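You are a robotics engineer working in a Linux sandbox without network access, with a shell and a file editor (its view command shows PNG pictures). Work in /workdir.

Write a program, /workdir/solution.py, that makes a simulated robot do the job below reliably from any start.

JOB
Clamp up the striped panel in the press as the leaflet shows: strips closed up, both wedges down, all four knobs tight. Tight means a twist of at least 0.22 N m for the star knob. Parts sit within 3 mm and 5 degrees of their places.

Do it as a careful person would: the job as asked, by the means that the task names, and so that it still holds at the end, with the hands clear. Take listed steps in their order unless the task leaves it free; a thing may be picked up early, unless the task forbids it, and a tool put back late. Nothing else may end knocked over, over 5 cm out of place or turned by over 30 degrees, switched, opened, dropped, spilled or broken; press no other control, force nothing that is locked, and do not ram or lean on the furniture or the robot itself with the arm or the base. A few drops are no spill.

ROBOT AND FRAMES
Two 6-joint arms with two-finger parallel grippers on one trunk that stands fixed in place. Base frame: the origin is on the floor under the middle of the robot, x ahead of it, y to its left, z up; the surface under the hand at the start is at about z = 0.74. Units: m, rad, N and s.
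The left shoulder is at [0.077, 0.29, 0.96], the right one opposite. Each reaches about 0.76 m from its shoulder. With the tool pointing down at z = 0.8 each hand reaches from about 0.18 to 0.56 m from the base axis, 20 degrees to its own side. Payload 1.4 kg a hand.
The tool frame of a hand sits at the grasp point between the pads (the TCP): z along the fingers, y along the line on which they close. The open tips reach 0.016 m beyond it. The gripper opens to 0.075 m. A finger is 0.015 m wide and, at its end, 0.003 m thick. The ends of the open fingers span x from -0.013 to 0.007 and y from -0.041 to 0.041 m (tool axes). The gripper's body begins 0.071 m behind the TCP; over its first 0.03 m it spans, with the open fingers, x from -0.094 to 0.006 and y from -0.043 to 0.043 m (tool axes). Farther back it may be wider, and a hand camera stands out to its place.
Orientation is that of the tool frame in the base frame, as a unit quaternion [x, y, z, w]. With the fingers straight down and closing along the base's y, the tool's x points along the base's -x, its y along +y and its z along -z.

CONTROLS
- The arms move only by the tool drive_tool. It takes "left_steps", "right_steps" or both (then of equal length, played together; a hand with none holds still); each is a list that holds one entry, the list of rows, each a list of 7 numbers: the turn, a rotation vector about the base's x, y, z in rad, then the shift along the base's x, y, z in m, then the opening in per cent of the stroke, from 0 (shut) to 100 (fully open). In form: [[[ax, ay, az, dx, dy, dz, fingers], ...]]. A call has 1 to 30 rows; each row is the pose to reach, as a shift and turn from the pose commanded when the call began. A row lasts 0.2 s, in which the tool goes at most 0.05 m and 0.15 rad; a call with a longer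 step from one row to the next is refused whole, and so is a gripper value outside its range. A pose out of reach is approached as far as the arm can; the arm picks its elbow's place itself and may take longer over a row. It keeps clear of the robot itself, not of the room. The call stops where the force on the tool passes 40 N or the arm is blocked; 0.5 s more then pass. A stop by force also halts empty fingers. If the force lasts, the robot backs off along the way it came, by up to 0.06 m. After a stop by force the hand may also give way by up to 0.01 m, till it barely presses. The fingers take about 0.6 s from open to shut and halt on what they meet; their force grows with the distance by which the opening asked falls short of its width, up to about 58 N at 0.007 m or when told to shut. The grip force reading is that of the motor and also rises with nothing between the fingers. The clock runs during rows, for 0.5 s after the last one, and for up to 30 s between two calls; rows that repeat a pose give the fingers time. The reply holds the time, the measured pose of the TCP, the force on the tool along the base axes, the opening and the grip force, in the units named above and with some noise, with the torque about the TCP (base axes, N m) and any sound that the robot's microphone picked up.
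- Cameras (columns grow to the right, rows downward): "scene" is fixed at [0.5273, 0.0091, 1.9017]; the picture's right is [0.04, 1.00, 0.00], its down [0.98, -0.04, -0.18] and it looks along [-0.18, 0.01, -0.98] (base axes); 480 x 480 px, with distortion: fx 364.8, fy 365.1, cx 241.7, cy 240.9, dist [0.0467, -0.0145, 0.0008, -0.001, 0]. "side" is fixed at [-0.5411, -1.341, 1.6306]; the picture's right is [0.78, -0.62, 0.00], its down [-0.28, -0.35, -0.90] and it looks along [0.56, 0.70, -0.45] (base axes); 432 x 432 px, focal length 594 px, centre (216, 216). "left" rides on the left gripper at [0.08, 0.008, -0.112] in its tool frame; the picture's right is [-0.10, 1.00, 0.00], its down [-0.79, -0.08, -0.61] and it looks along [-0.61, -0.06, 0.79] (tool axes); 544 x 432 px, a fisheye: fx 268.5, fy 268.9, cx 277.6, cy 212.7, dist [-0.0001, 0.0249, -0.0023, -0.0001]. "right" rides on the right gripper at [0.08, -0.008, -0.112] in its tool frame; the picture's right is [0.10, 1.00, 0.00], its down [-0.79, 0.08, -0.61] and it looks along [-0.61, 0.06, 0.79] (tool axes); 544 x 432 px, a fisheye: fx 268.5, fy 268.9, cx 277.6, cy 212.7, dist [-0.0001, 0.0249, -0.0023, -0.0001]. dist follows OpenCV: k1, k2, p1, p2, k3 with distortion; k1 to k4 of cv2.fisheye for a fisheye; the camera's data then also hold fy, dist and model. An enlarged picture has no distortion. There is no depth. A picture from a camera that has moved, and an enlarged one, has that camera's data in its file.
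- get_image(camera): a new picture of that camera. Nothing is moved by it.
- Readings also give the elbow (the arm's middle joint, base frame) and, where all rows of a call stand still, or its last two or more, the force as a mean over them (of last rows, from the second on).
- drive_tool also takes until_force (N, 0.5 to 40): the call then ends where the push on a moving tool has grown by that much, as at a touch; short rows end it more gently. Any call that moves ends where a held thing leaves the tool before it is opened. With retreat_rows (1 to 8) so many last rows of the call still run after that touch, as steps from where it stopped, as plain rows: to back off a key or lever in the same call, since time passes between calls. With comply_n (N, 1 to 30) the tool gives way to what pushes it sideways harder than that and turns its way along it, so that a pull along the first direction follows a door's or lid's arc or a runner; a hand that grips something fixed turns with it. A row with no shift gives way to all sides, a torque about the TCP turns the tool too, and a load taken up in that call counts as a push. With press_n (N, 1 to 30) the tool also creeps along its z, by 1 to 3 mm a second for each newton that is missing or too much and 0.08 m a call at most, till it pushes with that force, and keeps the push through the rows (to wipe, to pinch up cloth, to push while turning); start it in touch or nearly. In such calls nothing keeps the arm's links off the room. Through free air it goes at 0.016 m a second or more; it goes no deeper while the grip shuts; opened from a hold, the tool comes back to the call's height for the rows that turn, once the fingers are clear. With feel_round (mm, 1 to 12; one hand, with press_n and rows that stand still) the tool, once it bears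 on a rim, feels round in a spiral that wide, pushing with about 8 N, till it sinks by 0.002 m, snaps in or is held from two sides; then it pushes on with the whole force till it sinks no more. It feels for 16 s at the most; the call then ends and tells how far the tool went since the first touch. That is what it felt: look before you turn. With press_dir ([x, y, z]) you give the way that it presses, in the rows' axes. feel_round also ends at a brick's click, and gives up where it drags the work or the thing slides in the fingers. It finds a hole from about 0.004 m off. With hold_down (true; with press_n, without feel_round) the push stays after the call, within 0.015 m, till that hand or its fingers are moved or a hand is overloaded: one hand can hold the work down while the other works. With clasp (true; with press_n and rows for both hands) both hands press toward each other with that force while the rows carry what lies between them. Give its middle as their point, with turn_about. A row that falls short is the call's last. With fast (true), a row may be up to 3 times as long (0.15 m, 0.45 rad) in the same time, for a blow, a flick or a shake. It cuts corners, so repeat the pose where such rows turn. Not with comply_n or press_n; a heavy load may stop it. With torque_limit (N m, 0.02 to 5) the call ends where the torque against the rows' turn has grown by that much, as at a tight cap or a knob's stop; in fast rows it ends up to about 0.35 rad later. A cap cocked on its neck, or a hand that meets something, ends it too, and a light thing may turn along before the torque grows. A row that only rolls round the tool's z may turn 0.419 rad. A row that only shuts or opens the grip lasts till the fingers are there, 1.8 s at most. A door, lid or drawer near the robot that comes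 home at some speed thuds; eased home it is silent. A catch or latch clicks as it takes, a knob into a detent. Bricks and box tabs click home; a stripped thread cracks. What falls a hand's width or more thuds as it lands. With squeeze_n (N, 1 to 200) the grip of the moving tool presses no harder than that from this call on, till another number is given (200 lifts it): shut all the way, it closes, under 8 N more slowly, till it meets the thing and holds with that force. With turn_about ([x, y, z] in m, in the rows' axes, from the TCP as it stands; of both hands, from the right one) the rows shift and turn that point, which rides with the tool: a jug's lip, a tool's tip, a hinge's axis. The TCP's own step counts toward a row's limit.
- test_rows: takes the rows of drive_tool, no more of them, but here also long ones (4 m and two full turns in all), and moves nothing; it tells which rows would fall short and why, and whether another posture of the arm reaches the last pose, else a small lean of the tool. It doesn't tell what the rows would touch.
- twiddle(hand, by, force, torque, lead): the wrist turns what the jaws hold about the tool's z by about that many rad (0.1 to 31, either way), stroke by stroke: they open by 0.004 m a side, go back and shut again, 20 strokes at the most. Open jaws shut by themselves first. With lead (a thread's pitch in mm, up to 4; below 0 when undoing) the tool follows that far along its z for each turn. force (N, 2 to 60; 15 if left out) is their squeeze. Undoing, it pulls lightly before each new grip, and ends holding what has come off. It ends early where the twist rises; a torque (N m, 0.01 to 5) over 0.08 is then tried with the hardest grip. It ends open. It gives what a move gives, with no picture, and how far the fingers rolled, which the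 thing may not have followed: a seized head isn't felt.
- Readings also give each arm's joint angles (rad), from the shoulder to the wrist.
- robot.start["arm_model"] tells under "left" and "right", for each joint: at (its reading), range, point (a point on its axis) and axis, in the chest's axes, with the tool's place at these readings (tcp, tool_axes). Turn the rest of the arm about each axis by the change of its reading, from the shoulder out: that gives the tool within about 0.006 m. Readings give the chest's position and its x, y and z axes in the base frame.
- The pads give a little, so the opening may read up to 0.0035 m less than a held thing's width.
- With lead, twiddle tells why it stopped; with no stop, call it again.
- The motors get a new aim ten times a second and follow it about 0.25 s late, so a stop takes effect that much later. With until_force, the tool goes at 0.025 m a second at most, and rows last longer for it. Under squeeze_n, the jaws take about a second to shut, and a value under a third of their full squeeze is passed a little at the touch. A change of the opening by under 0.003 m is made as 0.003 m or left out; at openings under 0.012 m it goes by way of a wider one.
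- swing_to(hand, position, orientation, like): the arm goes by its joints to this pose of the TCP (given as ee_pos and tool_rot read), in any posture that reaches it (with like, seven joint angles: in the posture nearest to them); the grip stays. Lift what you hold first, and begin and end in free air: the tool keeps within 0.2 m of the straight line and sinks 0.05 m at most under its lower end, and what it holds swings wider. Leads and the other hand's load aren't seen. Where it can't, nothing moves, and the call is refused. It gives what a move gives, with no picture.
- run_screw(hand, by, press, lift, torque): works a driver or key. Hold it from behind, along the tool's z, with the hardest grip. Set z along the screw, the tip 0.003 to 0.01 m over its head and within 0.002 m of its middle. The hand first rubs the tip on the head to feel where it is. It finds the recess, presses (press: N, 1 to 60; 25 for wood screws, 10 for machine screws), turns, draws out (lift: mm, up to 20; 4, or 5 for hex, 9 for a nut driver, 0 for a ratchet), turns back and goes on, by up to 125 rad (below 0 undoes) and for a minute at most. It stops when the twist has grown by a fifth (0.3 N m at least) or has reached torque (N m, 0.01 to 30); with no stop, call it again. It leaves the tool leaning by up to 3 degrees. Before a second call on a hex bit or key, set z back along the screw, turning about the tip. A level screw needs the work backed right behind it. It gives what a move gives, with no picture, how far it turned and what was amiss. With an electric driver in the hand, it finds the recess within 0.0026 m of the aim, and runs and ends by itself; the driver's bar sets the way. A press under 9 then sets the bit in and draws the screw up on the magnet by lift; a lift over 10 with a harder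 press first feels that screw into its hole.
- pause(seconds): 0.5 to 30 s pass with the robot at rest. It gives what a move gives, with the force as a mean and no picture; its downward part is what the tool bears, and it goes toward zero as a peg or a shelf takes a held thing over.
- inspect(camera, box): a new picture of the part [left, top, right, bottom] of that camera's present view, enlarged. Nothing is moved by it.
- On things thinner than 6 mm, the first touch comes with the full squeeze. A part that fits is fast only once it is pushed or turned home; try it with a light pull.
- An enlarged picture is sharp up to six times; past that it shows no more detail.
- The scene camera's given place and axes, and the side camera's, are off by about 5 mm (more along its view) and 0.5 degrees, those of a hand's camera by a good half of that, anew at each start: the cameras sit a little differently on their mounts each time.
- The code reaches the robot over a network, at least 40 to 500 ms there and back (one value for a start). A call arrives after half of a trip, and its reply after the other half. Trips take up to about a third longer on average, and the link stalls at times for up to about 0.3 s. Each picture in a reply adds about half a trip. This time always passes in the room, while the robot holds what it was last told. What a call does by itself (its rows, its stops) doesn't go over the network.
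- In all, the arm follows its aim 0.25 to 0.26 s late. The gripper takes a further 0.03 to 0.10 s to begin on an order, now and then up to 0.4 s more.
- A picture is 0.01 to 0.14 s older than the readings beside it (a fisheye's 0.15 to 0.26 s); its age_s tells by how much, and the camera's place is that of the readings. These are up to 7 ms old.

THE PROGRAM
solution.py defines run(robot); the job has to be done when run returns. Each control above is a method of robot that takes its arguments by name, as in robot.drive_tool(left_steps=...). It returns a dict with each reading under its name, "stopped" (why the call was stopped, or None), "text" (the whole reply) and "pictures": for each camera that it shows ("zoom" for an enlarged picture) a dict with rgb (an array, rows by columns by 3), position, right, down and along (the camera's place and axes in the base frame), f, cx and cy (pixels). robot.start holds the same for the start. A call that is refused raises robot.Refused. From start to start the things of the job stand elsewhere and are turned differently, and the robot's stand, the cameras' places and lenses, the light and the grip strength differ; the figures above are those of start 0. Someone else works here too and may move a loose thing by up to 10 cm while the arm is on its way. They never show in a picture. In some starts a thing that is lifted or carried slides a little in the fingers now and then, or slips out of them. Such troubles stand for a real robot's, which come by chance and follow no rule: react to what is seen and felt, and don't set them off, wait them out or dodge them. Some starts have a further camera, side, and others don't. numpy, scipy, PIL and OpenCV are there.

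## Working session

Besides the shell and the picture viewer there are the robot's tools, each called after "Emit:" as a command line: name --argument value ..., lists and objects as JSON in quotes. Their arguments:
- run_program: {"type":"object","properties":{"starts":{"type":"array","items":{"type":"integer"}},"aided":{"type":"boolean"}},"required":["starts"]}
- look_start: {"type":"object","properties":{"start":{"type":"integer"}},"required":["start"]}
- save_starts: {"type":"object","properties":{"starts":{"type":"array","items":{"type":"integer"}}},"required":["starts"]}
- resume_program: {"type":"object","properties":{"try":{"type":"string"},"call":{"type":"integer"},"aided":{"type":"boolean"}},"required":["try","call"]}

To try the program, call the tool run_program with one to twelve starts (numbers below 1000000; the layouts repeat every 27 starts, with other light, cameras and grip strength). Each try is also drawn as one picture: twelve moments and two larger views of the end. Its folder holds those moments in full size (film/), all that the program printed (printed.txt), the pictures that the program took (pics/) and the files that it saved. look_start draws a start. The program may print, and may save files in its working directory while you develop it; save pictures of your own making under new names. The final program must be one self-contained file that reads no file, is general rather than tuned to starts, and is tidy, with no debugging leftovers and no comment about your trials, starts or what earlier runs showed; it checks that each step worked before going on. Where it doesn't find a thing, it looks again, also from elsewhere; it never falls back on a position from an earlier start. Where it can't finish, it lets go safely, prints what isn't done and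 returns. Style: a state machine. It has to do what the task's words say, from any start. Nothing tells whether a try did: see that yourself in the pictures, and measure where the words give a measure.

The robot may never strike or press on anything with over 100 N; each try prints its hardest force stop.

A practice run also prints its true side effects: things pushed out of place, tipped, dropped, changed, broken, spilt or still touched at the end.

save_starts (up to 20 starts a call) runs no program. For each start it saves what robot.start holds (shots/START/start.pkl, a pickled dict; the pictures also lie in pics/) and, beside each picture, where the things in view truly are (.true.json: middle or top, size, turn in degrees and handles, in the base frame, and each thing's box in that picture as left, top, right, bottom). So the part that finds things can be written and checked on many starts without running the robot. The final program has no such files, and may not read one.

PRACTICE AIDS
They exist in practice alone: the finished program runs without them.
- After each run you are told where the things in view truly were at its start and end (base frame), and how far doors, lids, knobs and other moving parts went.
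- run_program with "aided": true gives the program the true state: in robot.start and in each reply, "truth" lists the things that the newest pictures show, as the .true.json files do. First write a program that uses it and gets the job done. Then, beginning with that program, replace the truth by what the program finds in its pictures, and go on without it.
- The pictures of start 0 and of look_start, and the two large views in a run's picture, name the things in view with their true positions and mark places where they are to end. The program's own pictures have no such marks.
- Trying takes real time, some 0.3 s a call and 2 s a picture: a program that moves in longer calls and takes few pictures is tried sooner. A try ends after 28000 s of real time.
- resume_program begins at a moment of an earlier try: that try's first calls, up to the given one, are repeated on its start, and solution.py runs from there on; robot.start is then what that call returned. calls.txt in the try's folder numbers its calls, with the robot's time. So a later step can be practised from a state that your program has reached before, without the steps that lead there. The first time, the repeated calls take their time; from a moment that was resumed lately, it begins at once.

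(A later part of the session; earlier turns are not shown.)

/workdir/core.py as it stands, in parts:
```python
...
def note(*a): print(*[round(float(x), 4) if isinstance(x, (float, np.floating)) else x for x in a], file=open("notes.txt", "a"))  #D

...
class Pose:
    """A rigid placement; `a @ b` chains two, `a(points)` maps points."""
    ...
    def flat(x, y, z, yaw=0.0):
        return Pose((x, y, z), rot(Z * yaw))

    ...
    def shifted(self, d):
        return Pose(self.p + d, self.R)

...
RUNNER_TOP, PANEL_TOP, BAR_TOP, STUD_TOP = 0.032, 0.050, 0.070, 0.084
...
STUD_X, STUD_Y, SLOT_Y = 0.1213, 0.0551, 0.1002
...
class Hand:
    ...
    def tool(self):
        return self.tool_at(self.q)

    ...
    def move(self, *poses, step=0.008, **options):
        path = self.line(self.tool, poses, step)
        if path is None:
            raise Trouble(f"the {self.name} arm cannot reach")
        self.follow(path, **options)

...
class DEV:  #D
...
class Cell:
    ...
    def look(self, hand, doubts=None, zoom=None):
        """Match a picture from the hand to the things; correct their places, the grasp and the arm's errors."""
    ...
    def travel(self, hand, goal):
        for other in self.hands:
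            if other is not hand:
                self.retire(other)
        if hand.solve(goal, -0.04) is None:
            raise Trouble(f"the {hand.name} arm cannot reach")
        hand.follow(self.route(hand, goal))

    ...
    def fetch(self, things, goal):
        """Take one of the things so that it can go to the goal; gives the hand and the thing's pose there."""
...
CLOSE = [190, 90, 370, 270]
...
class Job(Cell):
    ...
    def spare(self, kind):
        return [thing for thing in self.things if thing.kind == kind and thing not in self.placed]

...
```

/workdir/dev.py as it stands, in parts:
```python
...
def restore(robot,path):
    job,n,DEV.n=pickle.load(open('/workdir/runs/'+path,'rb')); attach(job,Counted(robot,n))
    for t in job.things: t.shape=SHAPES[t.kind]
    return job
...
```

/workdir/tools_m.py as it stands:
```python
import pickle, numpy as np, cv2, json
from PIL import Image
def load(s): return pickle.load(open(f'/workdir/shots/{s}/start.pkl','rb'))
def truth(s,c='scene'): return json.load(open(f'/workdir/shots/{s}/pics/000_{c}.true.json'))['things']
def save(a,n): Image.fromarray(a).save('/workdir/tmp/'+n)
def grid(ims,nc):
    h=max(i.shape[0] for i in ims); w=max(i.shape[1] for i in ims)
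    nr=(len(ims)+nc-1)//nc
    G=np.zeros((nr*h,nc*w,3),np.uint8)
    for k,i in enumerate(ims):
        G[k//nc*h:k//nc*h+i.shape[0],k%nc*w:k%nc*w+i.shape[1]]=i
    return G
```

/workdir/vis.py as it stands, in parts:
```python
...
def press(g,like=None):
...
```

```bash
cd /workdir && cat src/f_cell.py
```

```text
# ---------------------------------------------------------------- picking and carrying

WEIGHT = {"wide ash": 1.0, "narrow ash": 0.65, "wide walnut": 0.8, "narrow walnut": 0.6, "bar": 1.0, "wedge": 0.2, "knob": 0.2}
PAD = np.array([0, 0, 0.008])
LEANS = (0.15, 0.3, 0.0, 0.45, -0.15, 0.6, 0.72, -0.3, 0.84, 0.93)
LIKENESS = {"knob": 24, "wedge": 1, "wide ash": 1}
KNOB_WIDTH = 0.035
BENCH_AREA = np.array([[-0.22, -0.56], [0.44, 0.49]])


class Thing:
    def __init__(self, kind, pose):
        self.kind, self.pose, self.shape, self.weight = kind, pose, SHAPES[kind], WEIGHT.get(kind, 0)
        self.doubt = lying(0.001, 0.0003 / self.shape.radius + 0.003) if self.weight else FIXED

    @property
    def middle(self):
        return self.pose(self.shape.middle)

    def gap(self, shape, pose, beyond):
        """How near another shape at that pose comes to this thing."""
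        return gap_between(self.shape, shape, self.pose.inv @ pose, beyond)


def pad_pose(point, heading, lean):
    """The tool's pose that puts the middle of the fingertips at the point."""
    R = tool_axes(heading, lean)
    return Pose(point - R @ PAD, R)


class Grip:
    """A way to hold an upright thing: the tool's poses in its frame, one for each turn that leaves the thing alike."""

    def __init__(self, kind, point, heading, lean, cost):
        turns = LIKENESS.get(kind, 2)
        self.tools = [Pose.flat(0, 0, 0, 2 * np.pi * k / turns) @ pad_pose(np.array(point), heading, lean) for k in range(turns)]
        self.lean, self.cost = lean, cost + 0.5 * LEANS.index(lean)
        self.width = KNOB_WIDTH if kind == "knob" else np.ptp(SHAPES[kind].corners @ self.tools[0].R[:, 1])


def all_grips(kind):
    if kind == "knob":
        holds = [((0, 0, 0.0145), 0, 0)]
    elif kind == "wedge":
        holds = [((0, 0, 0.042), k * np.pi / 2, 9 * (k % 2)) for k in range(4)]
    else:
        usual = SHAPES[kind].high[0] - 0.087
        holds = [((-(usual + more) * np.cos(heading), 0, 0.012), heading, cost)
                 for heading in (0, np.pi)[:3 - LIKENESS.get(kind, 2)] for more, cost in ((0, 0), (0.018, 1.5), (0.036, 4))]
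    return sorted((Grip(kind, point, heading, lean, cost) for point, heading, cost in holds for lean in LEANS), key=lambda g: g.cost)


GRIPS = {kind: all_grips(kind) for kind in WEIGHT}


class Hold:
    """A grip as a hand can apply it at one place: the tool's pose on the thing, and the one it comes in with."""

    def __init__(self, hand, grip, tool, taking, opening, cost):
        self.hand, self.grip, self.tool, self.taking, self.opening, self.cost = hand, grip, tool, taking, opening, cost


class Cell:
    """The bench with what is known to be on it, and the two hands that work there."""

    def __init__(self, robot):
        self.robot = robot
        self.hands = [Hand(robot, name) for name in SIDE]
        self.things, self.press = [], None

    def lying_about(self):
        return [thing for thing in self.things if all(thing is not hand.held for hand in self.hands)]

    # ---- looking through a hand

    def look(self, hand, doubts=None, zoom=None):
        """Match a picture from the hand to the things; correct their places, the grasp and the arm's errors."""
        time.sleep(0.25)
        views = [hand.picture()] + ([hand.picture(zoom)] if zoom else [])
        camera, spread = hand.camera_spread()
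        tool, doubts = hand.tool, doubts or {}
        items = {thing: Item(thing.shape, thing.pose, doubts.get(thing, thing.doubt)) for thing in self.lying_about()
                 if np.linalg.norm(thing.middle - camera.p) < 0.28 + thing.shape.radius}
        if hand.held:
            slip = doubts.get(hand.held, loose([0.002, 0.0005, 0.002], [0.02, 0.04, 0.012]))
            pose = tool @ hand.grasp
            slip = np.block([[tool.R, skew(tool(PAD) - pose.p) @ tool.R], [np.zeros((3, 3)), tool.R]]) @ slip
            items[hand.held] = Item(hand.held.shape, pose, slip, rides=True)
        fingers = Item(hand_shape(hand.width), tool, rides=True, measured=False)
        match = Match(views, camera, spread, [*items.values(), fingers]).search()
        note("look", hand.name, "agree", match.agree, "cam", camera.twist_to(match.camera) * 1e3, [(t.kind, round(i.seen), round(float(i.agree), 2)) for t, i in items.items() if i.seen > 10])  #D
        DEV.show(match)  #D
        if match.agree > 0.55:
            hand.learn(match)
            for thing, item in items.items():
                if item.agree > 0.5 and item.rides:
                    note("  grasp change", hand.grasp.twist_to(tool.inv @ item.pose) * 1e3)  #D
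                    hand.grasp = tool.inv @ item.pose
                elif item.agree > 0.5:
                    thing.pose = item.pose
        else:
            raise Trouble(f"the {hand.name} camera does not show what was expected")
        return items

    # ---- keeping clear

    def clearance(self, tool, width, held=None, grasp=None, ignore=(), beyond=0.02):
        """The least gap from the hand, and from what it holds, to the bench and the things on it."""
        bodies = [(hand_shape(round(width, 3)), tool)] + ([(held.shape, tool @ grasp)] if held else [])
        things = [thing for thing in self.lying_about() if thing is not held and thing not in ignore]
        gaps = [thing.gap(shape, pose, beyond) for shape, pose in bodies for thing in things]
        return min([beyond] + gaps + [pose(shape.corners)[:, 2].min() - BENCH for shape, pose in bodies])

    def raised(self, hand, pose, height):
        """The pose lifted by the height, and drawn toward the shoulder if the arm needs that."""
        inward = unit((shoulder(hand.side) - pose.p) * [1, 1, 0])
        for back in (0, 0.1, 0.3, 0.6, 1.0):
            above = pose.shifted(height * (Z + back * inward))
            if hand.solve(above, -0.02) is not None:
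                return above
        return None

    def route(self, hand, goal):
        """Joint angles up, across and down to the goal, as low as is safe."""
        start = hand.tool

        def gap(q):
            width = hand.width if hand.held else hand.opening
            return min(self.clearance(hand.tool_at(q), width, hand.held, hand.grasp),
                       hand.trunk_gap(q, hand.held, hand.grasp))

        needed = min(0.012, 0.7 * gap(hand.solve(goal, -0.04)))
        for height in (0, 0.03, 0.06, 0.09, 0.12, 0.16, 0.2):
            level = min(start.p[2], goal.p[2]) + height
            over_start = self.raised(hand, start, max(level - start.p[2], 0))
            over_goal = self.raised(hand, goal, max(level - goal.p[2], 0.012))
            if over_start is None or over_goal is None:
                continue
            up, down = hand.line(start, [over_start], 0.025), hand.line(over_goal, [goal], 0.012)
            if up is None or down is None:
                continue
            a, b = up[-1], hand.solve(over_goal, -0.04)
            n = int(max(np.abs(b - a).max() / 0.11, np.linalg.norm(over_goal.p - over_start.p) / 0.03)) + 1
            across = [a + (b - a) * k / (2 * n) for k in range(2 * n + 1)]
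            if all(gap(q) >= needed for q in across) and all(gap(q) > 0.001 for q in up[1:] + down):
                return up + across[2::2] + down
        raise Trouble(f"no clear way for the {hand.name} arm")

    def travel(self, hand, goal):
        for other in self.hands:
            if other is not hand:
                self.retire(other)
        if hand.solve(goal, -0.04) is None:
            raise Trouble(f"the {hand.name} arm cannot reach")
        hand.follow(self.route(hand, goal))

    def retire(self, hand):
        """Lift the hand clear of everything and park it."""
        if not hand.parked:
            rise = BENCH + 0.17 - hand.tool.p[2]
            above = self.raised(hand, hand.tool, rise) if rise > 0 else None
            if above is not None:
                hand.move(above, step=0.03)
            hand.park()

    # ---- grasping

    def reaches(self, hand, tool):
        """Whether the hand can come straight down to this pose."""
        low = hand.solve(tool, 0.02)
        high = None if low is None else hand.solve(tool.shifted(0.035 * Z), 0.0)
        return high is not None and min(hand.trunk_gap(low), hand.trunk_gap(high)) > 0.004

    def find_hold(self, hand, thing, pose, grip, taking):
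        """The handiest way for the hand to take the thing at that pose with this grip, or to leave it there."""
        spares = ((0.016, 0.003), (0.011, 0.0025), (0.008, 0.0012)) if taking else ((0.007, 0.002),)
        for tilt in (0, 0.14, -0.14, 0.28, -0.28) if taking and thing.shape.radius > 0.1 else (0,):
            tilted = [tool.nudged(np.r_[0.014 * abs(tilt) * Z, tilt * np.cross(tool.R[:, 1], Z)], tool(PAD)) for tool in grip.tools]
            rooms = [joint_room(hand.solve(pose @ tool)) for tool in tilted]
            for k in np.argsort(rooms)[::-1]:
                tool = pose @ tilted[k]
                if rooms[k] > 0.02 and self.reaches(hand, tool):
                    for spare, margin in spares:
                        if all(self.clearance(tool.shifted(h * Z), grip.width + spare, ignore=[thing], beyond=0.004) > margin for h in (0, 0.02)):
                            cost = 40 * abs(tilt) + 12 * max(0.3 - rooms[k], 0) + 500 * (spares[0][0] - spare)
                            return Hold(hand, grip, grip.tools[k], tilted[k], grip.width + spare, cost)
        return None

    def plan(self, things, goal):
        """The next carry (thing, hold, place, hold there) toward the goal: straight to it, or to a spot for a new grip."""
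        kind = things[0].kind
        ends = [end for hand in self.hands for grip in GRIPS[kind] if (end := self.find_hold(hand, things[0], goal, grip, False))]

        def best(thing, pose, ends):
            """The cheapest (cost, hold, end) that takes the thing at the pose with the hand and grip of one of the ends."""
            found = (np.inf, None, None)
            for end in sorted(ends, key=lambda end: end.cost + end.grip.cost):
                if end.cost + end.grip.cost < found[0] and (hold := self.find_hold(end.hand, thing, pose, end.grip, True)):
                    found = min(found, (end.cost + end.grip.cost + hold.cost, hold, end), key=lambda e: e[0])
            return found

        (cost, hold, end), thing = min(((best(thing, thing.pose, ends), thing) for thing in things), key=lambda e: e[0][0])
        if hold:
            return thing, hold, goal, end
        options = []
        for thing in things:
            holds = [hold for hand in self.hands for grip in GRIPS[kind] if (hold := self.find_hold(hand, thing, thing.pose, grip, True))]
            holds.sort(key=lambda hold: hold.cost + hold.grip.cost)
            found = 0
            for spot in self.free_spots(thing) if holds else ():
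                first = next(((hold, end) for hold in holds[:12] if (end := self.find_hold(hold.hand, thing, spot, hold.grip, False))), None)
                onward = best(thing, spot, ends)[0] if first else np.inf
                if onward < np.inf:
                    hold, end = first
                    cost = hold.cost + hold.grip.cost + end.cost + 2 * onward + 10 * np.linalg.norm(spot.p - thing.pose.p)
                    options.append((cost, len(options), thing, hold, spot, end))
                    if (found := found + 1) == 8:
                        break
        if not options:
            raise Trouble(f"no way to bring a {kind} to its place")
        return min(options)[2:]

    def free_spots(self, thing):
        """Places on the bench with room round them, the nearest first."""
        others = [other for other in self.lying_about() if other is not thing]
        origin = self.press.pose.p
        places = [np.array([x, y, BENCH]) for x in np.arange(0.27, 0.58, 0.05) for y in np.arange(-0.45, 0.46, 0.05)]
        for place in sorted(places, key=lambda place: np.linalg.norm(place - thing.pose.p) + 0.7 * np.linalg.norm(place - origin)):
            for yaw in np.arange(0, 2 * np.pi / LIKENESS.get(thing.kind, 2) - 0.01, np.pi / 4):
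                spot = Pose.flat(*place, yaw)
                corners = spot(thing.shape.corners)
                if (np.all((corners[:, :2] - origin[:2] > BENCH_AREA[0]) & (corners[:, :2] - origin[:2] < BENCH_AREA[1]))
                        and corners[:, 0].min() > 0.2 and all(other.gap(thing.shape, spot, 0.025) >= 0.025 for other in others)):
                    yield spot

    def pick(self, thing, hold):
        """Look at the thing from just above, take it, and see that it is held."""
        hand = hold.hand
        hand.opening = hold.opening
        self.travel(hand, (thing.pose @ hold.taking).shifted(0.035 * Z))
        seen = self.look(hand, {thing: lying(0.003, 0.002 / thing.shape.radius)})
        if seen[thing].agree < 0.5:
            raise Trouble(f"the {thing.kind} is not where it was")
        tool = thing.pose @ hold.taking
        hand.move(tool.shifted(0.018 * Z), tool)
        hand.set_opening(0)
        note("gripped", thing.kind, hand.width, hold.grip.width, "off", tool.inv(hand.tool.p) * 1e3)  #D
        if abs(hand.width - hold.grip.width + 0.002) > 0.005:
            raise Trouble(f"the fingers missed the {thing.kind}")
        grasp = hand.tool.inv @ thing.pose
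        hand.held, hand.grasp = thing, Pose(grasp.p * [1, 0, 1] + hold.tool.inv.p * Y, hold.tool.inv.R)

    def release(self, hand, spare=0.010):
        hand.held.pose = hand.tool @ hand.grasp
        hand.held = None
        hand.set_opening(hand.width + spare)

    def fetch(self, things, goal):
        """Take one of the things so that it can go to the goal; gives the hand and the thing's pose there."""
        for _ in range(4):
            thing, hold, place, end = self.plan(things, goal)
            note("FETCH", thing.kind, hold.hand.name, "lean", hold.grip.lean, "cost", hold.cost, end.cost, thing.pose.p, "direct" if place is goal else (place.p, place.yaw))  #D
            self.pick(thing, hold)
            hand, there = hold.hand, place @ end.tool @ hold.tool.inv
            if place is goal:
                return hand, there
            self.travel(hand, there.shifted(0.012 * Z) @ hand.grasp.inv)
            self.look(hand)
            hand.move(there.shifted(-0.001 * Z) @ hand.grasp.inv, step=0.004, learn=0)
            self.release(hand)
            thing.pose = Pose.flat(*thing.pose.p[:2], BENCH, thing.pose.yaw)
            hand.move(hand.tool.shifted(0.035 * Z), step=0.012)
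            things = [thing]
        raise Trouble(f"the {things[0].kind} does not get to its place")
```

```bash
cd /workdir && cat src/h_job.py; cat dev.py; cat solution.py; cat nt.sh
```

```text
# ---------------------------------------------------------------- the job

# From the fence toward the robot: the kind, the width of its top and the ways it may lie (a wide ash has its groove at -y).
PANEL = [("wide ash", 0.036, [-1]), ("narrow walnut", 0.020, [-1, 1]), ("narrow ash", 0.026, [-1, 1]),
         ("wide walnut", 0.028, [-1, 1]), ("narrow ash", 0.026, [-1, 1]), ("narrow walnut", 0.020, [-1, 1]),
         ("wide ash", 0.036, [1])]
STRIP_X = FENCE_X - np.cumsum([width for _, width, _ in PANEL]) + [width / 2 for _, width, _ in PANEL]
PANEL_END_X = FENCE_X - sum(width for _, width, _ in PANEL)
THREAD_START, PITCH = 0.0772, 0.00125
CLOSE = [190, 90, 370, 270]
FINGERTIP = np.array([0.004, 0, 0.0148])


class Job(Cell):
    def __init__(self, robot):
        super().__init__(robot)
        self.placed = []

    def calibrate(self, hand):
        """Find the fingers in the camera's picture, then look at the press from three sides."""
        if not hand.find_fingers():
            note("fingers not found")  #D
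        for heading, lean, x, y in ((-0.5, 0.3, -0.03, 0.06), (0.3, 0.6, 0.0, 0.0), (-1.4, 0.45, -0.07, 0.05)):
            pose = pad_pose(self.press.pose((x, y * hand.side, 0.16)), heading * hand.side, lean)
            if hand.solve(pose) is not None:
                self.travel(hand, pose)
                self.look(hand)

    def spare(self, kind):
        return [thing for thing in self.things if thing.kind == kind and thing not in self.placed]

    def lay_strip(self, k):
        kind, width, ways = PANEL[k]
        x = min(STRIP_X[k] - (0.014 if k == 6 else 0.022), -0.04)
        hand, goal = self.fetch(self.spare(kind), self.press.pose @ Pose.flat(x, 0, RUNNER_TOP, ways[0] * np.pi / 2))
        strip = hand.held
        near = unit(((goal @ hand.grasp.inv).R[:, 0]) * [1, 1, 0])
        dipped = goal.nudged(np.r_[0.002 * Z, 0.07 * np.cross(Z, near)], goal.p + 0.068 * near)
        self.travel(hand, dipped.shifted(0.022 * Z - 0.004 * near) @ hand.grasp.inv)
        self.look(hand)
        poses = [dipped.shifted(-0.004 * near), dipped.shifted(0.0025 * near), goal.shifted(0.0025 * near)]
        hand.move(*[pose @ hand.grasp.inv for pose in poses], step=0.004, learn=0)
        self.release(hand, 0.006)
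        strip.pose = goal
        hand.move(hand.tool.shifted(0.04 * Z), step=0.012)
        self.look(hand, {strip: loose([0.002, 0.002, 0.002], [0.02, 0.02, 0.01])})
        note("laid off by", goal.twist_to(strip.pose) * 1e3)  #D
        self.placed.append(strip)

    def push_strip(self, k):
        strip, width = self.placed[k], PANEL[k][1]
        press = self.press.pose
        x = press.inv(strip.pose.p)[0]

        def behind(x, lean):
            return press @ pad_pose(np.array([x - width / 2 - 0.012, 0, RUNNER_TOP + 0.0135]), 0, lean)

        hand, lean = next((hand, lean) for lean in (0.35, 0.5, 0.62) for hand in sorted(self.hands, key=lambda h: h.parked)
                          if self.reaches(hand, behind(STRIP_X[k] + 0.01, lean)))
        hand.opening = 0.05
        self.travel(hand, behind(x - 0.008, lean).shifted(0.03 * Z))
        hand.move(behind(x - 0.008, lean))
        hand.move(behind(STRIP_X[k], lean), step=0.012, learn=0)
        goal = hand.solve(behind(STRIP_X[k], lean))
        hand.follow([goal] * 4, force=np.r_[8 * press.R[:, 0], 0, 0, 0], learn=0)
        hand.move(behind(STRIP_X[k] - 0.006, lean), learn=0)
        hand.move(behind(STRIP_X[k] - 0.006, lean).shifted(0.04 * Z), step=0.012)
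        goal = press @ Pose.flat(STRIP_X[k], 0, RUNNER_TOP, np.sign(wrap(strip.pose.yaw)) * np.pi / 2)
        strip.pose = goal
        self.look(hand, {strip: lying(0.003, 0.01)})
        note("pushed off by", goal.twist_to(strip.pose) * 1e3)  #D

    def set_wedge(self, side):
        press = self.press.pose
        goal = press @ Pose.flat(PANEL_END_X - 0.0135, side * SLOT_Y, 0.016)
        hand, goal = self.fetch(self.spare("wedge"), goal)
        wedge = hand.held
        self.travel(hand, goal @ Pose((-0.0025, 0, 0.046)) @ hand.grasp.inv)
        self.look(hand, zoom=CLOSE)
        hand.move(*[goal @ Pose(p) @ hand.grasp.inv for p in ((-0.0025, 0, 0.028), (-0.0005, 0, 0.008), (0, 0, 0))], step=0.004, learn=0)
        self.release(hand, 0.008)
        hand.move(hand.tool.shifted(0.03 * Z), step=0.012)
        self.look(hand, {wedge: loose([0.002, 0.002, 0.003], [0.02, 0.02, 0.02])}, zoom=CLOSE)
        note("wedge off by", goal.twist_to(wedge.pose) * 1e3)  #D
        self.placed.append(wedge)

    def drive_wedge(self, wedge):
        force = np.r_[-24 * Z, 0, 0, 0]
        top = wedge.pose((0.001, 0, 0.045))
        poses = [Pose(top, tool_axes(heading, lean)) @ Pose((0, 0, -0.0155)) for lean in (0.05, 0.2, -0.1, 0.35) for heading in (0, -0.4, 0.4)]
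        hand, tool = next((hand, tool) for tool in poses for hand in sorted(self.hands, key=lambda h: h.parked)
                          if self.reaches(hand, tool) and hand.can_push(tool, force))
        hand.opening = 0.013
        self.travel(hand, tool.shifted(0.015 * Z))
        hand.move(tool, step=0.004, learn=0)
        hand.follow([hand.solve(tool)] * 10, force=force, learn=0)
        hand.follow([hand.q] * 3, learn=0)
        hand.opening = 0.05
        hand.move(tool.shifted(0.03 * Z), step=0.012)
        before = wedge.pose
        self.look(hand, {wedge: loose([0.001, 0.001, 0.003], [0.02, 0.02, 0.02])}, zoom=CLOSE)
        note("wedge driven", before.twist_to(wedge.pose) * 1e3, self.press.pose.inv(wedge.pose.p) * 1e3)  #D

    def slip_over_studs(self, hand, on_top, holes, depth):
        """Lower the held thing's holes over the studs; rub a hole that stays up round its stud until it drops on."""
        self.travel(hand, on_top.shifted(0.012 * Z) @ hand.grasp.inv)
        self.look(hand, zoom=CLOSE)
        down = on_top.shifted(-depth * Z)
        hand.move(on_top.shifted(0.002 * Z) @ hand.grasp.inv, down @ hand.grasp.inv, step=0.003, learn=0)
        for radius in (0.0015, 0.0025, 0.0025, 0.0035, 0.0035, 0.0045):
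            self.look(hand, zoom=CLOSE)
            sunk = (on_top(holes) - (hand.tool @ hand.grasp)(holes))
            note("  sunk", (sunk * 1e3).ravel())  #D
            if sunk[:, 2].min() > 0.0042:
                return
            stuck = sunk[:, 2] < max(sunk[:, 2].min() + 0.003, 0.003)
            poses = []
            for a in np.arange(1, 17) * np.pi / 4:
                sways = radius * np.sin(a) * stuck * (a < 12)
                yaw = (sways[-1] - sways[0]) / (2 * STUD_X)
                poses.append(down @ Pose.flat(radius * np.cos(a) * (a < 12), sways.mean(), 0, yaw) @ hand.grasp.inv)
            hand.move(*poses, learn=0)
        raise Trouble(f"the {hand.held.kind} does not go over the stud")

    def set_bar(self, side):
        hand, goal = self.fetch(self.spare("bar"), self.press.pose @ Pose.flat(0, side * STUD_Y, PANEL_TOP))
        bar = hand.held
        self.slip_over_studs(hand, goal.shifted((STUD_TOP - PANEL_TOP) * Z), np.outer([-1, 1], STUD_X * X), 0.011)
        hand.move(goal.shifted(-0.001 * Z) @ hand.grasp.inv, step=0.004, learn=0)
        self.release(hand, 0.008)
        bar.pose = goal
        hand.move(hand.tool.shifted(0.04 * Z), step=0.012)
        self.look(hand, {bar: loose([0.001, 0.001, 0.003], [0.02, 0.02, 0.005])})
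        note("bar off by", goal.twist_to(bar.pose) * 1e3)  #D
        self.placed.append(bar)

    def start_knob(self, stud):
        hand, goal = self.fetch(self.spare("knob"), self.press.pose @ Pose(stud + THREAD_START * Z))
        knob = hand.held
        self.slip_over_studs(hand, goal.shifted((STUD_TOP - THREAD_START) * Z), np.zeros((1, 3)), 0.009)
        tool = goal @ hand.grasp.inv
        path = self.arc(hand, tool, goal.p, np.arange(0, -1.3, -0.1))
        hand.follow(path, force=np.r_[-2 * Z, 0, 0, 0], learn=0)
        hand.follow([hand.q], learn=0)
        self.release(hand, 0.012)
        knob.pose = Pose.flat(*goal.p, knob.pose.yaw)
        hand.move(self.raised(hand, hand.tool, 0.03), step=0.012)
        self.measure_knob(hand, knob)
        self.placed.append(knob)
        return knob

    def measure_knob(self, hand, knob):
        self.look(hand, {knob: np.diag([0, 0, 0.002, 0, 0, 0.3])[:, [2, 5]]}, zoom=CLOSE)
        height = knob.pose.p[2] - BENCH - BAR_TOP
        note("knob height", height * 1e3)  #D
        return height

    def arc(self, hand, tool, axis, angles):
        """Joint angles that turn the tool about the upright through the point, for as long as that is possible."""
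        path = []
        for angle in angles:
            pose = tool.nudged(np.r_[0, 0, 0, angle * Z], axis)
            q = hand.solve(pose)
            knobs = [thing for thing in self.things if np.linalg.norm((thing.pose.p - axis)[:2]) < 0.01]
            if q is None or hand.trunk_gap(q) < 0.006 or self.clearance(pose, KNOB_WIDTH + 0.012, ignore=knobs, beyond=0.004) < 0.002:
                break
            path.append(q)
        return path

    def spin_knob(self, knob, turns):
        """Run a loose knob down with a fingertip that circles on its top."""
        top = knob.pose((0, 0, 0.022))

        def touch(heading, lean, a, drop=0.0):
            return Pose(top + [0.011 * np.cos(a), -0.011 * np.sin(a), -drop], tool_axes(heading, lean)) @ Pose(-FINGERTIP)

        force = np.r_[-6 * Z, 0, 0, 0]
        options = [(min(joint_room(hand.solve(touch(heading, lean, a))) for a in np.arange(4) * np.pi / 2), hand, heading, lean)
                   for hand in self.hands for lean in (0.15, 0.45, 0.72, 0.85, 0.95, 1.05)
                   for heading in np.arctan2(*(top - shoulder(hand.side))[1::-1]) + np.array([0, -0.3, 0.3])]
        hand, heading, lean = next(option[1:] for option in sorted(options, key=lambda o: -min(o[0], 0.35) + 0.05 * o[1].parked + 0.1 * o[3])
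                                   if option[0] > 0 and option[1].can_push(touch(*option[2:], np.pi), force)
                                   and self.clearance(touch(*option[2:], np.pi, 0.008), 0.0, ignore=[knob]) > 0.002)
        note("SPIN", hand.name, heading, lean, turns)  #D
        hand.opening = 0.0
        self.travel(hand, touch(heading, lean, np.pi, -0.01))
        hand.move(touch(heading, lean, np.pi), step=0.004, learn=0)
        hand.follow([hand.solve(touch(heading, lean, np.pi))] * 2, force=force, learn=0)
        angles = np.linspace(0, 2 * np.pi * turns, int(12 * turns) + 2)
        hand.follow([hand.solve(touch(heading, lean, np.pi + a, a * PITCH / (2 * np.pi)), -0.04) for a in angles], force=force, ramp=1, learn=0)
        hand.move(self.raised(hand, hand.tool, 0.02), step=0.012)
        hand.set_opening(0.05)
        knob.pose = knob.pose.shifted(-turns * PITCH * Z)
        return self.measure_knob(hand, knob)
import sys,pickle,time,json; sys.path.insert(0,'/workdir')
from core import *
from tools_m import *
np.set_printoptions(precision=2,suppress=True,linewidth=190)
KIND={'wide ash strip':'wide ash','narrow ash strip':'narrow ash','wide walnut strip':'wide walnut','narrow walnut strip':'narrow walnut','oak clamping bar':'bar','press wedge':'wedge','star knob':'knob'}
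def true_things(T):
    out=[]
    for t in T:
        k=KIND.get(t['name'])
        if k: out.append((k,Pose.flat(t['centre'][0],t['centre'][1],t['foot_top_z'][0],np.radians(t['yaw'])+(np.pi/2 if k=='bar' else np.pi/6 if k=='knob' else 0))))
    return out
def draw(m,k=0,scale=2,crop=None):
    v=m.views[k]; im=cv2.resize(v.rgb,None,fx=scale,fy=scale,interpolation=cv2.INTER_CUBIC)
    for item,view,P,T,w in m.groups:
        if view is v:
            for u,w_ in (v.pixels(item.local(P))+.5)*scale-.5:
                if 1<=u<im.shape[1]-1 and 0<=w_<im.shape[0]-1: im[max(int(w_+.5)-1,0):int(w_+.5)+1,int(u+.5)-1:int(u+.5)+1]=(0,255,255) if not item.rides else (255,0,255)
    return im
import os,traceback
class Counted:
    def __init__(s,robot,n=0): s._r,s.n,s.start,s.Refused=robot,n,robot.start,robot.Refused; s.last=robot.start
    def __getattr__(s,k):
        f=getattr(s._r,k)
        def g(**kw):
            s.n+=1; r=f(**kw)
            if 'clock' in r: s.last=r
            extra=[l for l in r['text'].split('\n') if any(w in l.lower() for w in ('sound','click','thud','crack','heard','stopp','short'))]
            if extra or k in('twiddle',): note('CALL',s.n,k,extra if k!='twiddle' else r['text'][:300])
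            return r
        return g
def checkpoint(job,name):
    r=job.robot; job.robot=None
    for h in job.hands: h.robot=None
    pickle.dump((job,r.n,DEV.n),open(f'ck_{name}.pkl','wb')); attach(job,r); note('CHECKPOINT',name,'call',r.n,'clock',r.last.get('clock'))
def attach(job,r):
    job.robot=r
    for h in job.hands: h.robot=r
def restore(robot,path):
    job,n,DEV.n=pickle.load(open('/workdir/runs/'+path,'rb')); attach(job,Counted(robot,n))
    for t in job.things: t.shape=SHAPES[t.kind]
    return job
def start_no(): return int(os.getcwd().split('start')[-1].split('_')[0])
def true_world(job):
    for h in job.hands: h.park()
    T=job.robot.get_image(camera='scene')['truth']; s=start_no()%27; pp=pickle.load(open('/workdir/tmp/presspos.pkl','rb'))[s]
    job.press=Thing('press',Pose.flat(.415+.05*round((pp[0]-.415)/.05),-.07+.05*round((pp[1]+.07)/.05),BENCH))
    job.things=[job.press]+[Thing(k,p@Pose.flat(0,0,0,np.pi/2) if k=='wedge' else p) for k,p in true_things(T)]
def tell(job,h,kind='star knob',near=None):
    T=job.robot.get_image(camera=h.name)['truth']; near=h.tool.p if near is None else near
    t=min([t for t in T if t['name']==kind],key=lambda t:np.linalg.norm(np.subtract(t['centre'],near)),default=None)
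    note('   TRUTH',t and {k:v for k,v in t.items() if k not in('name','size','box')})
import sys; sys.path.insert(0,'/workdir')
from dev import *
def run(robot):
    job=restore(robot,'018_start2/ck_w1.pkl')
    T=job.robot.get_image(camera='scene')['truth']
    for t in job.spare('knob'):
        for k,p in true_things(T):
            if k=='knob' and np.linalg.norm(p.p-t.pose.p)<.01: t.pose=p
    for s in (-1,1): job.set_bar(s)
    checkpoint(job,'bars')
    for e in (1,-1):
        k=job.start_knob(np.array([e*STUD_X,-STUD_Y,0])); tell(job,job.hands[1],near=k.pose.p)
        checkpoint(job,f'k{e}')
        job.spin_knob(k,(k.pose.p[2]-BENCH-BAR_TOP-.0007)/PITCH); tell(job,job.hands[1],near=k.pose.p)
    checkpoint(job,'spun')
#!/bin/bash
grep -v "^  pic \|^move\|^look\|grasp change" /workdir/runs/$1*/notes.txt | cut -c1-${2:-170}
```

```bash
cd /workdir && cut -c1-260 runs/023_start2/notes.txt; ls runs; cat shots/2/*.true.json 2>/dev/null | head -c 1500; ls shots/2 shots/2/pics
```

```text
FETCH bar right lean 0.15 cost 0.0 0.0 [ 0.36 -0.34  0.74] direct
move right 11 dq [ 2.07  8.75 -3.49  3.57  1.94  0.02] dp [-0.78  0.31 -1.4 ] F [3.2 1.3 0.7] [-0.05  0.12 -0.04] w 0.042
look right agree 0.7647 cam [-0.64  0.15 -0.57  0.44  1.05 -0.21] [('press', 573, 0.72), ('narrow walnut', 49, 1.0), ('narrow ash', 58, 0.98), ('wide ash', 35, 0.94), ('wedge', 58, 0.74), ('bar', 167, 0.84), ('bar', 134, 0.86), ('knob', 133, 0.67), ('knob', 12
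  pic 43
move right 5 dq [-3.15  4.11 -5.32  9.38 -1.04 -2.26] dp [-0.8  -0.62 -0.13] F [0.3 0.8 1.2] [-0.04  0.1   0.02] w 0.042
gripped bar 0.0257 0.026 off [ 0.57 -0.29  0.32]
move right 14 dq [-0.74 -2.07  1.28 -7.11 -0.14  1.1 ] dp [1.39 0.7  0.41] F [-0.1  0.5  0.3] [-0.01  0.11  0.03] w 0.0257
look right agree 0.8665 cam [-0.55 -0.01 -0.33 -0.22 -0.15  0.42] [('press', 494, 0.87), ('wide ash', 53, 0.66), ('narrow walnut', 108, 1.0), ('narrow ash', 84, 1.0), ('wide walnut', 101, 0.99), ('narrow ash', 108, 1.0), ('narrow walnut', 66, 0.94), ('wide ash
  pic 44
  grasp change [ 1.92  0.41  0.77 -1.77 -3.67 -6.9 ]
move right 9 dq [ 0.3   0.27 -5.24  4.66 -2.08  2.78] dp [0.26 0.88 1.12] F [0.6 0.2 0.5] [-0.06  0.11  0.  ] w 0.0257
look right agree 0.8566 cam [ 0.26 -0.06 -0.13 -0.11 -0.46 -0.61] [('press', 510, 0.85), ('wide ash', 46, 0.85), ('narrow walnut', 110, 0.96), ('narrow ash', 73, 0.96), ('wide walnut', 94, 0.98), ('narrow ash', 106, 1.0), ('narrow walnut', 53, 0.94), ('wide as
  pic 45
  grasp change [ 0.17  0.02  0.04 -0.41  3.96 -0.1 ]
  sunk [-0.5  -0.98  9.44 -0.5  -0.32 10.53]
move right 7 dq [-1.85 -2.87  1.38 -0.08 -2.59 -3.45] dp [ 0.12 -0.4   0.78] F [-0.3  0.3  2.2] [ 0.05  0.16 -0.01] w 0.0257
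move right 4 dq [  0.67   5.98 -10.18   9.27   2.12   0.66] dp [0.47 0.24 0.18] F [-1.1 -0.4 -2.8] [ 0.03 -0.05  0.01] w 0.0338
look right agree 0.8857 cam [ 0.03  0.12 -0.21 -0.87 -0.45  0.36] [('press', 517, 0.86), ('wide ash', 58, 0.98), ('narrow walnut', 116, 0.97), ('narrow ash', 86, 1.0), ('wide walnut', 102, 0.98), ('narrow ash', 112, 1.0), ('narrow walnut', 65, 0.92), ('wide as
  pic 46
bar off by [ 0.72 -0.35  0.18  3.21  7.63  2.16]
FETCH bar right lean 0.15 cost 0.0 0.0 [ 0.38 -0.39  0.74] direct
move right 14 dq [-1.23  6.22  2.43 -3.94  1.03 -2.18] dp [-1.17 -0.28 -2.15] F [-0.3  0.5  1.8] [ 0.    0.03 -0.04] w 0.0418
look right agree 0.7446 cam [ 0.29 -0.14  0.08 -0.99 -1.48 -0.37] [('press', 445, 0.72), ('bar', 104, 0.87), ('bar', 173, 0.91), ('knob', 127, 0.59), ('knob', 133, 0.63), ('knob', 133, 0.78)]
  pic 47
move right 5 dq [-0.52 -0.71  4.48 -2.83 -2.57  3.01] dp [-0.99  0.72 -0.53] F [0.  0.  0.9] [0.01 0.05 0.02] w 0.0418
gripped bar 0.0257 0.026 off [1.13 0.73 0.73]
move right 20 dq [  2.53  -8.02   8.41 -10.61  -2.85  -1.68] dp [-0.52  1.75  1.43] F [1.2 1.1 0.7] [0.01 0.11 0.03] w 0.0257
look right agree 0.7864 cam [-0.86  0.03 -0.71 -1.02  1.52  1.18] [('press', 463, 0.79), ('wide ash', 42, 0.81), ('narrow walnut', 88, 0.9), ('narrow ash', 60, 0.68), ('wide walnut', 78, 0.83), ('narrow ash', 88, 0.82), ('narrow walnut', 43, 0.51), ('wide ash'
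  pic 48
  grasp change [-0.64  0.2   0.06 -0.5   3.79 -1.86]
move right 9 dq [ -0.29 -12.52 -13.66  21.42   0.83   1.74] dp [0.43 0.24 8.85] F [0.6 1.1 5.6] [-0.05  0.21  0.03] w 0.0257
look right agree 0.8544 cam [ 0.96 -0.03  0.46  0.56 -0.88 -2.15] [('press', 430, 0.85), ('wide ash', 37, 0.87), ('narrow walnut', 88, 0.89), ('narrow ash', 53, 1.0), ('wide walnut', 73, 1.0), ('narrow ash', 86, 1.0), ('narrow walnut', 41, 0.93), ('wide ash', 
  pic 49
  grasp change [ 0.18 -0.06  0.39  0.06 10.95  1.24]
  sunk [-1.64 -0.5   0.85 -1.63  0.87  2.29]
move right 17 dq [ -4.01 -13.31 -12.85  16.74  -0.32   0.93] dp [ 2.24 -0.07  8.99] F [-2.3 -4.2  2.4] [0.08 0.09 0.  ] w 0.0257
look right agree 0.8424 cam [-0.17  0.43  0.47  0.04 -0.54 -0.07] [('press', 404, 0.83), ('wide ash', 39, 0.9), ('narrow walnut', 88, 0.85), ('narrow ash', 55, 0.95), ('wide walnut', 74, 0.99), ('narrow ash', 86, 1.0), ('narrow walnut', 42, 0.91), ('wide ash',
  pic 50
  grasp change [ 0.23 -0.08  0.48  0.58 10.88  1.3 ]
  sunk [-2.04 -0.9   1.13 -2.04  0.56  2.14]
move right 17 dq [ -4.49 -22.45  -1.09   5.99  -5.64  -1.88] dp [ 1.86  0.39 10.15] F [-2.5 -3.6  1.9] [0.05 0.22 0.11] w 0.0257
look right agree 0.8553 cam [-0.13  0.22  0.06  0.03 -0.5   0.68] [('press', 396, 0.82), ('wide ash', 38, 0.97), ('narrow walnut', 88, 0.89), ('narrow ash', 56, 0.98), ('wide walnut', 75, 0.99), ('narrow ash', 87, 1.0), ('narrow walnut', 43, 0.88), ('wide ash'
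  pic 51
  grasp change [ 0.15  0.01  0.24 -0.25  7.02  0.16]
  sunk [-1.77 -1.    0.81 -1.77 -0.77  0.47]
move right 17 dq [ -2.75 -16.29 -13.12  14.09  -3.71  -0.5 ] dp [ 2.16  1.45 10.37] F [-2.3 -3.9  2.9] [0.04 0.3  0.1 ] w 0.0257
look right agree 0.8579 cam [ 0.19 -0.18 -0.48  0.51  0.1  -0.55] [('press', 378, 0.83), ('wide ash', 39, 0.92), ('narrow walnut', 88, 0.95), ('narrow ash', 55, 0.95), ('wide walnut', 75, 1.0), ('narrow ash', 87, 1.0), ('narrow walnut', 42, 0.98), ('wide ash',
  pic 52
  grasp change [ 0.34 -0.03  0.47  0.41 11.64  0.54]
  sunk [-2.22 -1.63  0.79 -2.22 -0.98  1.78]
move right 17 dq [ -3.91 -16.21  -9.43   2.38  -4.24  -1.88] dp [3.67 2.34 9.47] F [ 0.4 -0.7  3.1] [0.05 0.37 0.08] w 0.0257
look right agree 0.8407 cam [ 0.1   0.29  0.13  0.88 -0.53 -0.63] [('press', 344, 0.83), ('wide ash', 42, 0.98), ('narrow walnut', 88, 0.88), ('narrow ash', 57, 0.96), ('wide walnut', 77, 1.0), ('narrow ash', 87, 1.0), ('narrow walnut', 43, 0.98), ('wide ash',
  pic 53
  grasp change [ 0.36 -0.03  0.68  0.27 14.94  0.3 ]
  sunk [-3.8  -3.08  1.16 -3.8  -2.61  1.58]
move right 17 dq [ -3.32 -15.09  -9.75   1.78  -5.24  -1.78] dp [3.43 2.75 9.08] F [-3.3 -4.3  1.7] [0.06 0.3  0.02] w 0.0257
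look right agree 0.8516 cam [ 0.16  0.22  0.32  0.17 -0.76 -0.69] [('press', 338, 0.83), ('wide ash', 42, 0.98), ('narrow walnut', 87, 0.83), ('narrow ash', 59, 0.97), ('wide walnut', 78, 0.99), ('narrow ash', 87, 1.0), ('narrow walnut', 46, 0.89), ('wide ash'
  pic 54
  grasp change [ 0.35 -0.01  0.56  0.13 16.02  0.34]
  sunk [-3.61 -3.27  1.08 -3.61 -2.97  1.95]
move right 17 dq [ -5.45 -18.08  -7.52  -1.98  -9.86  -1.7 ] dp [3.98 3.07 9.91] F [-0.4 -2.   2.6] [0.09 0.38 0.1 ] w 0.0257
003_start6
004_start6
005_start6
006_start6
007_start1
007_start6
008_start14
008_start16
008_start18
008_start2
008_start23
008_start5
009_start2
010_start2
011_start2
012_start2
013_start2
014_start2
015_start2
016_start2
017_start2
018_start2
019_start2
020_start2
021_start2
022_start2
023_start2
shots/2:
pics
start.pkl

shots/2/pics:
000_left.json
000_left.png
000_left.true.json
000_right.json
000_right.png
000_right.true.json
000_scene.json
000_scene.png
000_scene.true.json
000_side.json
000_side.png
000_side.true.json
```

View /workdir/start0/pics/000_scene.png

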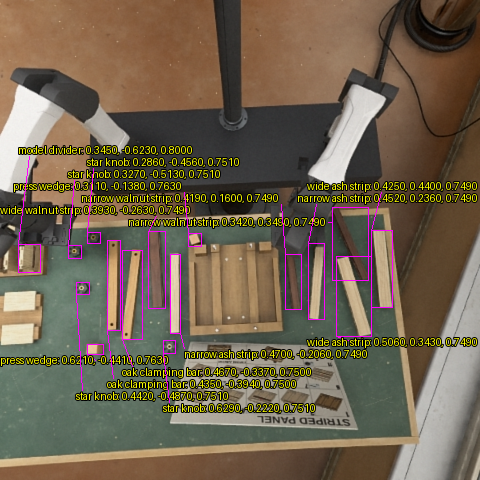

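```bash
cd /workdir && cat > solution.py <<'E'
import sys; sys.path.insert(0,'/workdir')
from dev import *
def run(robot):
    job=restore(robot,'018_start2/ck_w1.pkl')
    DEV.show=staticmethod(lambda m:None)
    rng=np.random.default_rng(0)
    hand, goal = job.fetch(job.spare("bar"), job.press.pose @ Pose.flat(0, STUD_Y, PANEL_TOP))
    on_top=goal.shifted((STUD_TOP - PANEL_TOP) * Z); holes=np.outer([-1, 1], STUD_X * X)
    job.travel(hand, on_top.shifted(0.012 * Z) @ hand.grasp.inv)
    job.look(hand, zoom=CLOSE)
    for k in range(24):
        s=np.r_[rng.uniform(-.002,.002,2),0]*(k>5)
        t=on_top.shifted(s)
        hand.move(t.shifted(.004*Z)@hand.grasp.inv,step=.003)
        job.look(hand, zoom=CLOSE)
        e0=((hand.tool @ hand.grasp)(holes)-on_top(holes))*1e3
        hand.move(t.shifted(.002*Z)@hand.grasp.inv,t.shifted(-.007*Z)@hand.grasp.inv,step=.002,learn=0)
        e1=((hand.tool @ hand.grasp)(holes)-on_top(holes))*1e3; F=hand.force
        job.look(hand, zoom=CLOSE)
        e2=((hand.tool @ hand.grasp)(holes)-on_top(holes))*1e3
        note('PECK',s[:2]*1e3,'hover',e0.ravel(),'read',e1.ravel(),'seen',e2.ravel(),'F',F)
        hand.move(hand.tool.shifted(.012*Z),step=.003,learn=0)
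E
```

```text
(no output)
```

Emit:
resume_program --try "018_start2" --call 203 --aided true

```text
start 2: the program ran to its end; ended at 555 s after 175 calls; force stops 0; side effects: press bar is still touched; picture: runs/024_start2/film.png
truly, at the start (base frame, m): wide ash strip middle [0.427, 0.334, 0.749], turned -7.0 degrees; narrow walnut strip middle [0.217, 0.394, 0.749], turned 92.0 degrees; narrow ash strip middle [0.351, -0.216, 0.749], turned 5.0 degrees; wide walnut strip middle [0.46, -0.285, 0.749], turned 1.0 degrees; narrow ash strip middle [0.378, 0.246, 0.749], turned -4.0 degrees; narrow walnut strip middle [0.475, 0.172, 0.749], turned -6.0 degrees; wide ash strip middle [0.468, 0.44, 0.749], turned 178.0 degrees; press wedge middle [0.556, -0.213, 0.763], turned 5.0 degrees; oak clamping bar middle [0.357, -0.341, 0.75], turned -93.0 degrees; press wedge middle [0.613, -0.387, 0.763], turned -123.0 degrees; oak clamping bar middle [0.385, -0.394, 0.75], turned -90.0 degrees; star knob middle [0.402, -0.547, 0.751], turned -29.0 degrees; star knob middle [0.367, -0.466, 0.751], turned 111.0 degrees; star knob middle [0.265, -0.526, 0.751], turned -79.0 degrees; star knob middle [0.607, -0.455, 0.751], turned 117.0 degrees
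truly, at the end (base frame, m): wide ash strip middle [0.505, -0.02, 0.781], turned -90.0 degrees; narrow walnut strip middle [0.378, -0.021, 0.781], turned -90.0 degrees; narrow ash strip middle [0.454, -0.021, 0.781], turned 90.0 degrees; wide walnut strip middle [0.427, -0.019, 0.781], turned 90.0 degrees; narrow ash strip middle [0.401, -0.019, 0.781], turned -90.0 degrees; narrow walnut strip middle [0.477, -0.021, 0.781], turned -90.0 degrees; wide ash strip middle [0.35, -0.021, 0.781], turned 90.0 degrees; press wedge middle [0.318, -0.12, 0.775], turned -90.0 degrees; oak clamping bar middle [0.412, 0.037, 0.843], turned -90.0 degrees; press wedge middle [0.318, 0.079, 0.777], turned -90.0 degrees; oak clamping bar middle [0.385, -0.394, 0.75], turned -90.0 degrees; star knob middle [0.402, -0.547, 0.751], turned -29.0 degrees; star knob middle [0.367, -0.466, 0.751], turned 111.0 degrees; star knob middle [0.265, -0.526, 0.751], turned -79.0 degrees; star knob middle [0.607, -0.455, 0.751], turned 117.0 degrees; leaflet middle [0.753, -0.049, 0.873], turned -93.0 degrees
```

```bash
cd /workdir && ./nt.sh 024 230
```

```text
FETCH bar right lean 0.15 cost 0.0 0.0 [ 0.36 -0.34  0.74] direct
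gripped bar 0.0257 0.026 off [1.75 0.17 0.78]
PECK [ 0. -0.] hover [ 0.63 -0.71  1.84  0.63 -0.36  2.09] read [ 1.14 -0.21 -1.07  1.14  0.14 -0.31] seen [ 1.55 -0.03 -0.69  1.55  0.12 -0.  ] F [ 0.2 -0.5  3.2]
PECK [-0. -0.] hover [2.15 1.57 7.35 2.15 1.37 8.6 ] read [ 0.73 -1.46 -8.65  0.73 -1.88 -8.  ] seen [-0.18 -0.83 -8.15 -0.18 -1.03 -8.15] F [-3.8 -3.8  0. ]
PECK [0. 0.] hover [-0.11 -1.34  2.24 -0.12 -0.82  1.99] read [-0.11 -0.3  -5.95 -0.11  0.22 -6.47] seen [-0.1  -0.26 -5.89 -0.1   0.15 -6.81] F [0.8 0.5 1. ]
PECK [0. 0.] hover [ 0.53 -0.82  1.73  0.52 -2.02  2.47] read [-0.07 -0.01 -4.   -0.07  0.4  -4.12] seen [ 0.43  0.19 -3.48  0.43  0.7  -3.47] F [1.3 0.9 0.8]
PECK [0. 0.] hover [ 0.93  0.42  5.21  0.92 -0.56  6.74] read [-0.95 -0.43 -5.66 -0.95 -0.54 -6.15] seen [-1.2  -0.56 -5.86 -1.2  -0.45 -7.05] F [-0.1  0.   0.5]
PECK [ 0. -0.] hover [0.48 1.16 2.49 0.48 0.66 3.28] read [-0.16  0.09 -5.8  -0.16  0.06 -6.34] seen [ 0.11 -0.44 -5.4   0.11 -0.5  -6.69] F [-0.3 -0.3  0. ]
PECK [ 1.43 -1.87] hover [ 2.1  -1.72  3.46  2.1  -2.28  3.65] read [ 1.62 -2.16 -2.27  1.62 -1.9  -1.92] seen [ 1.65 -1.76 -1.06  1.65 -1.53 -2.14] F [2.3 2.7 6.1]
PECK [ 0.92 -1.3 ] hover [ 0.61 -2.23  3.8   0.61 -1.53  3.3 ] read [ 0.94 -0.89 -7.23  0.94 -1.5  -5.88] seen [ 0.52 -0.55 -7.43  0.52 -1.03 -6.35] F [0.6 0.1 0.9]
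PECK [1.45 0.17] hover [1.86 0.57 7.33 1.85 1.22 9.03] read [ 0.58 -0.33 -2.02  0.58 -0.04 -3.12] seen [ 0.75 -0.03 -1.57  0.75  0.03 -2.61] F [1.1 2.6 4.7]
PECK [-0.8  -0.31] hover [ 0.88 -1.53  3.57  0.87 -2.47  2.9 ] read [-2.14 -0.17 -2.14 -2.14  0.21 -2.26] seen [-2.23  0.22 -0.85 -2.24  0.45 -2.2 ] F [ 0.7 -1.6  3.4]
PECK [-1.89 -1.5 ] hover [-2.63 -1.81  4.39 -2.63 -1.12  3.99] read [-1.03 -0.87 -6.66 -1.04 -0.49 -4.96] seen [-1.16 -0.59 -6.87 -1.17 -0.15 -5.56] F [ 1.   0.4 -0.4]
PECK [0.68 0.59] hover [1.72 1.32 6.8  1.71 1.55 9.24] read [ 1.37  0.42 -1.37  1.37 -0.5  -1.85] seen [ 1.78  0.5  -0.85  1.77 -0.56 -2.03] F [0.8 1.4 5.3]
PECK [ 0.46 -0.47] hover [ 0.17 -1.27  3.4   0.17 -1.43  3.07] read [-0.88 -0.77 -7.82 -0.88  0.01 -8.99] seen [-1.2  -0.68 -7.81 -1.21  0.09 -9.32] F [ 0.3 -0.8  0.8]
PECK [1.99 1.92] hover [1.6  2.09 5.67 1.6  2.43 6.62] read [ 0.38  1.77 -1.33  0.38  2.76 -2.37] seen [ 0.86  1.45 -1.31  0.86  2.44 -2.  ] F [-0.5  2.1  5.5]
PECK [0.74 0.6 ] hover [ 0.83 -0.83  3.28  0.83 -0.84  2.6 ] read [-0.15 -0.52 -9.02 -0.15 -0.28 -8.72] seen [-0.43 -0.18 -9.2  -0.43 -0.15 -9.4 ] F [3.2 3.2 0.8]
PECK [ 0.75 -0.44] hover [0.76 0.41 4.02 0.76 0.99 5.12] read [ 0.45 -0.89 -7.63  0.45 -0.73 -8.36] seen [ 0.36 -0.61 -7.4   0.36 -0.62 -8.56] F [0.1 0.4 0.5]
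PECK [-1.46  0.89] hover [-1.39  0.82  3.89 -1.39  1.07  4.41] read [-1.24  0.86 -7.59 -1.25 -0.5  -8.73] seen [-1.12  0.64 -7.5  -1.13 -0.78 -9.49] F [-0.7  0.5  0.9]
PECK [ 0.1  -0.76] hover [ 0.34 -0.31  3.43  0.34  0.02  3.33] read [ 0.18 -1.8  -1.47  0.18 -2.   -1.75] seen [ 0.36 -2.05 -0.74  0.36 -2.42 -2.14] F [ 0.2 -1.3  4.7]
PECK [-0.06  1.56] hover [-0.39  2.42  4.44 -0.4   1.82  4.68] read [ 0.41  1.29 -3.52  0.41  1.55 -2.47] seen [ 0.65  1.14 -3.5   0.65  1.63 -2.07] F [-0.6  0.   3.5]
PECK [ 1.74 -0.57] hover [ 2.29 -0.77  3.65  2.29 -0.57  4.63] read [ 2.37 -0.53 -1.31  2.37 -1.55 -1.27] seen [ 2.4  -0.75 -0.85  2.4  -1.76 -1.76] F [2.3 2.6 6.4]
PECK [ 0.29 -0.71] hover [0.22 0.87 6.3  0.22 0.29 6.64] read [-0.63 -1.7  -0.76 -0.63 -1.18 -0.85] seen [-0.93 -1.77 -0.71 -0.93 -1.14 -1.46] F [-0.5 -0.5  4.1]
PECK [ 0.38 -0.65] hover [ 0.11 -1.23  2.66  0.11 -1.25  1.8 ] read [-0.75 -1.23 -8.54 -0.75 -1.12 -9.31] seen [  1.87  -0.83  -8.62   1.87  -0.49 -10.31] F [-3.2 -4.2  0.1]
PECK [-0.43  1.56] hover [-3.26  0.71  3.58 -3.26  1.95  4.36] read [-0.64  1.   -7.8  -0.64  0.82 -7.92] seen [-0.15  0.95 -7.42 -0.15  0.62 -7.53] F [1.1 0.9 1. ]
PECK [-1.09  0.49] hover [-0.83 -0.83  3.37 -0.83 -0.72  3.13] read [-2.47  1.22 -1.22 -2.47  2.18 -1.81] seen [-3.16  1.66 -0.55 -3.17  2.66 -2.33] F [2.5 2.6 5.7]
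```

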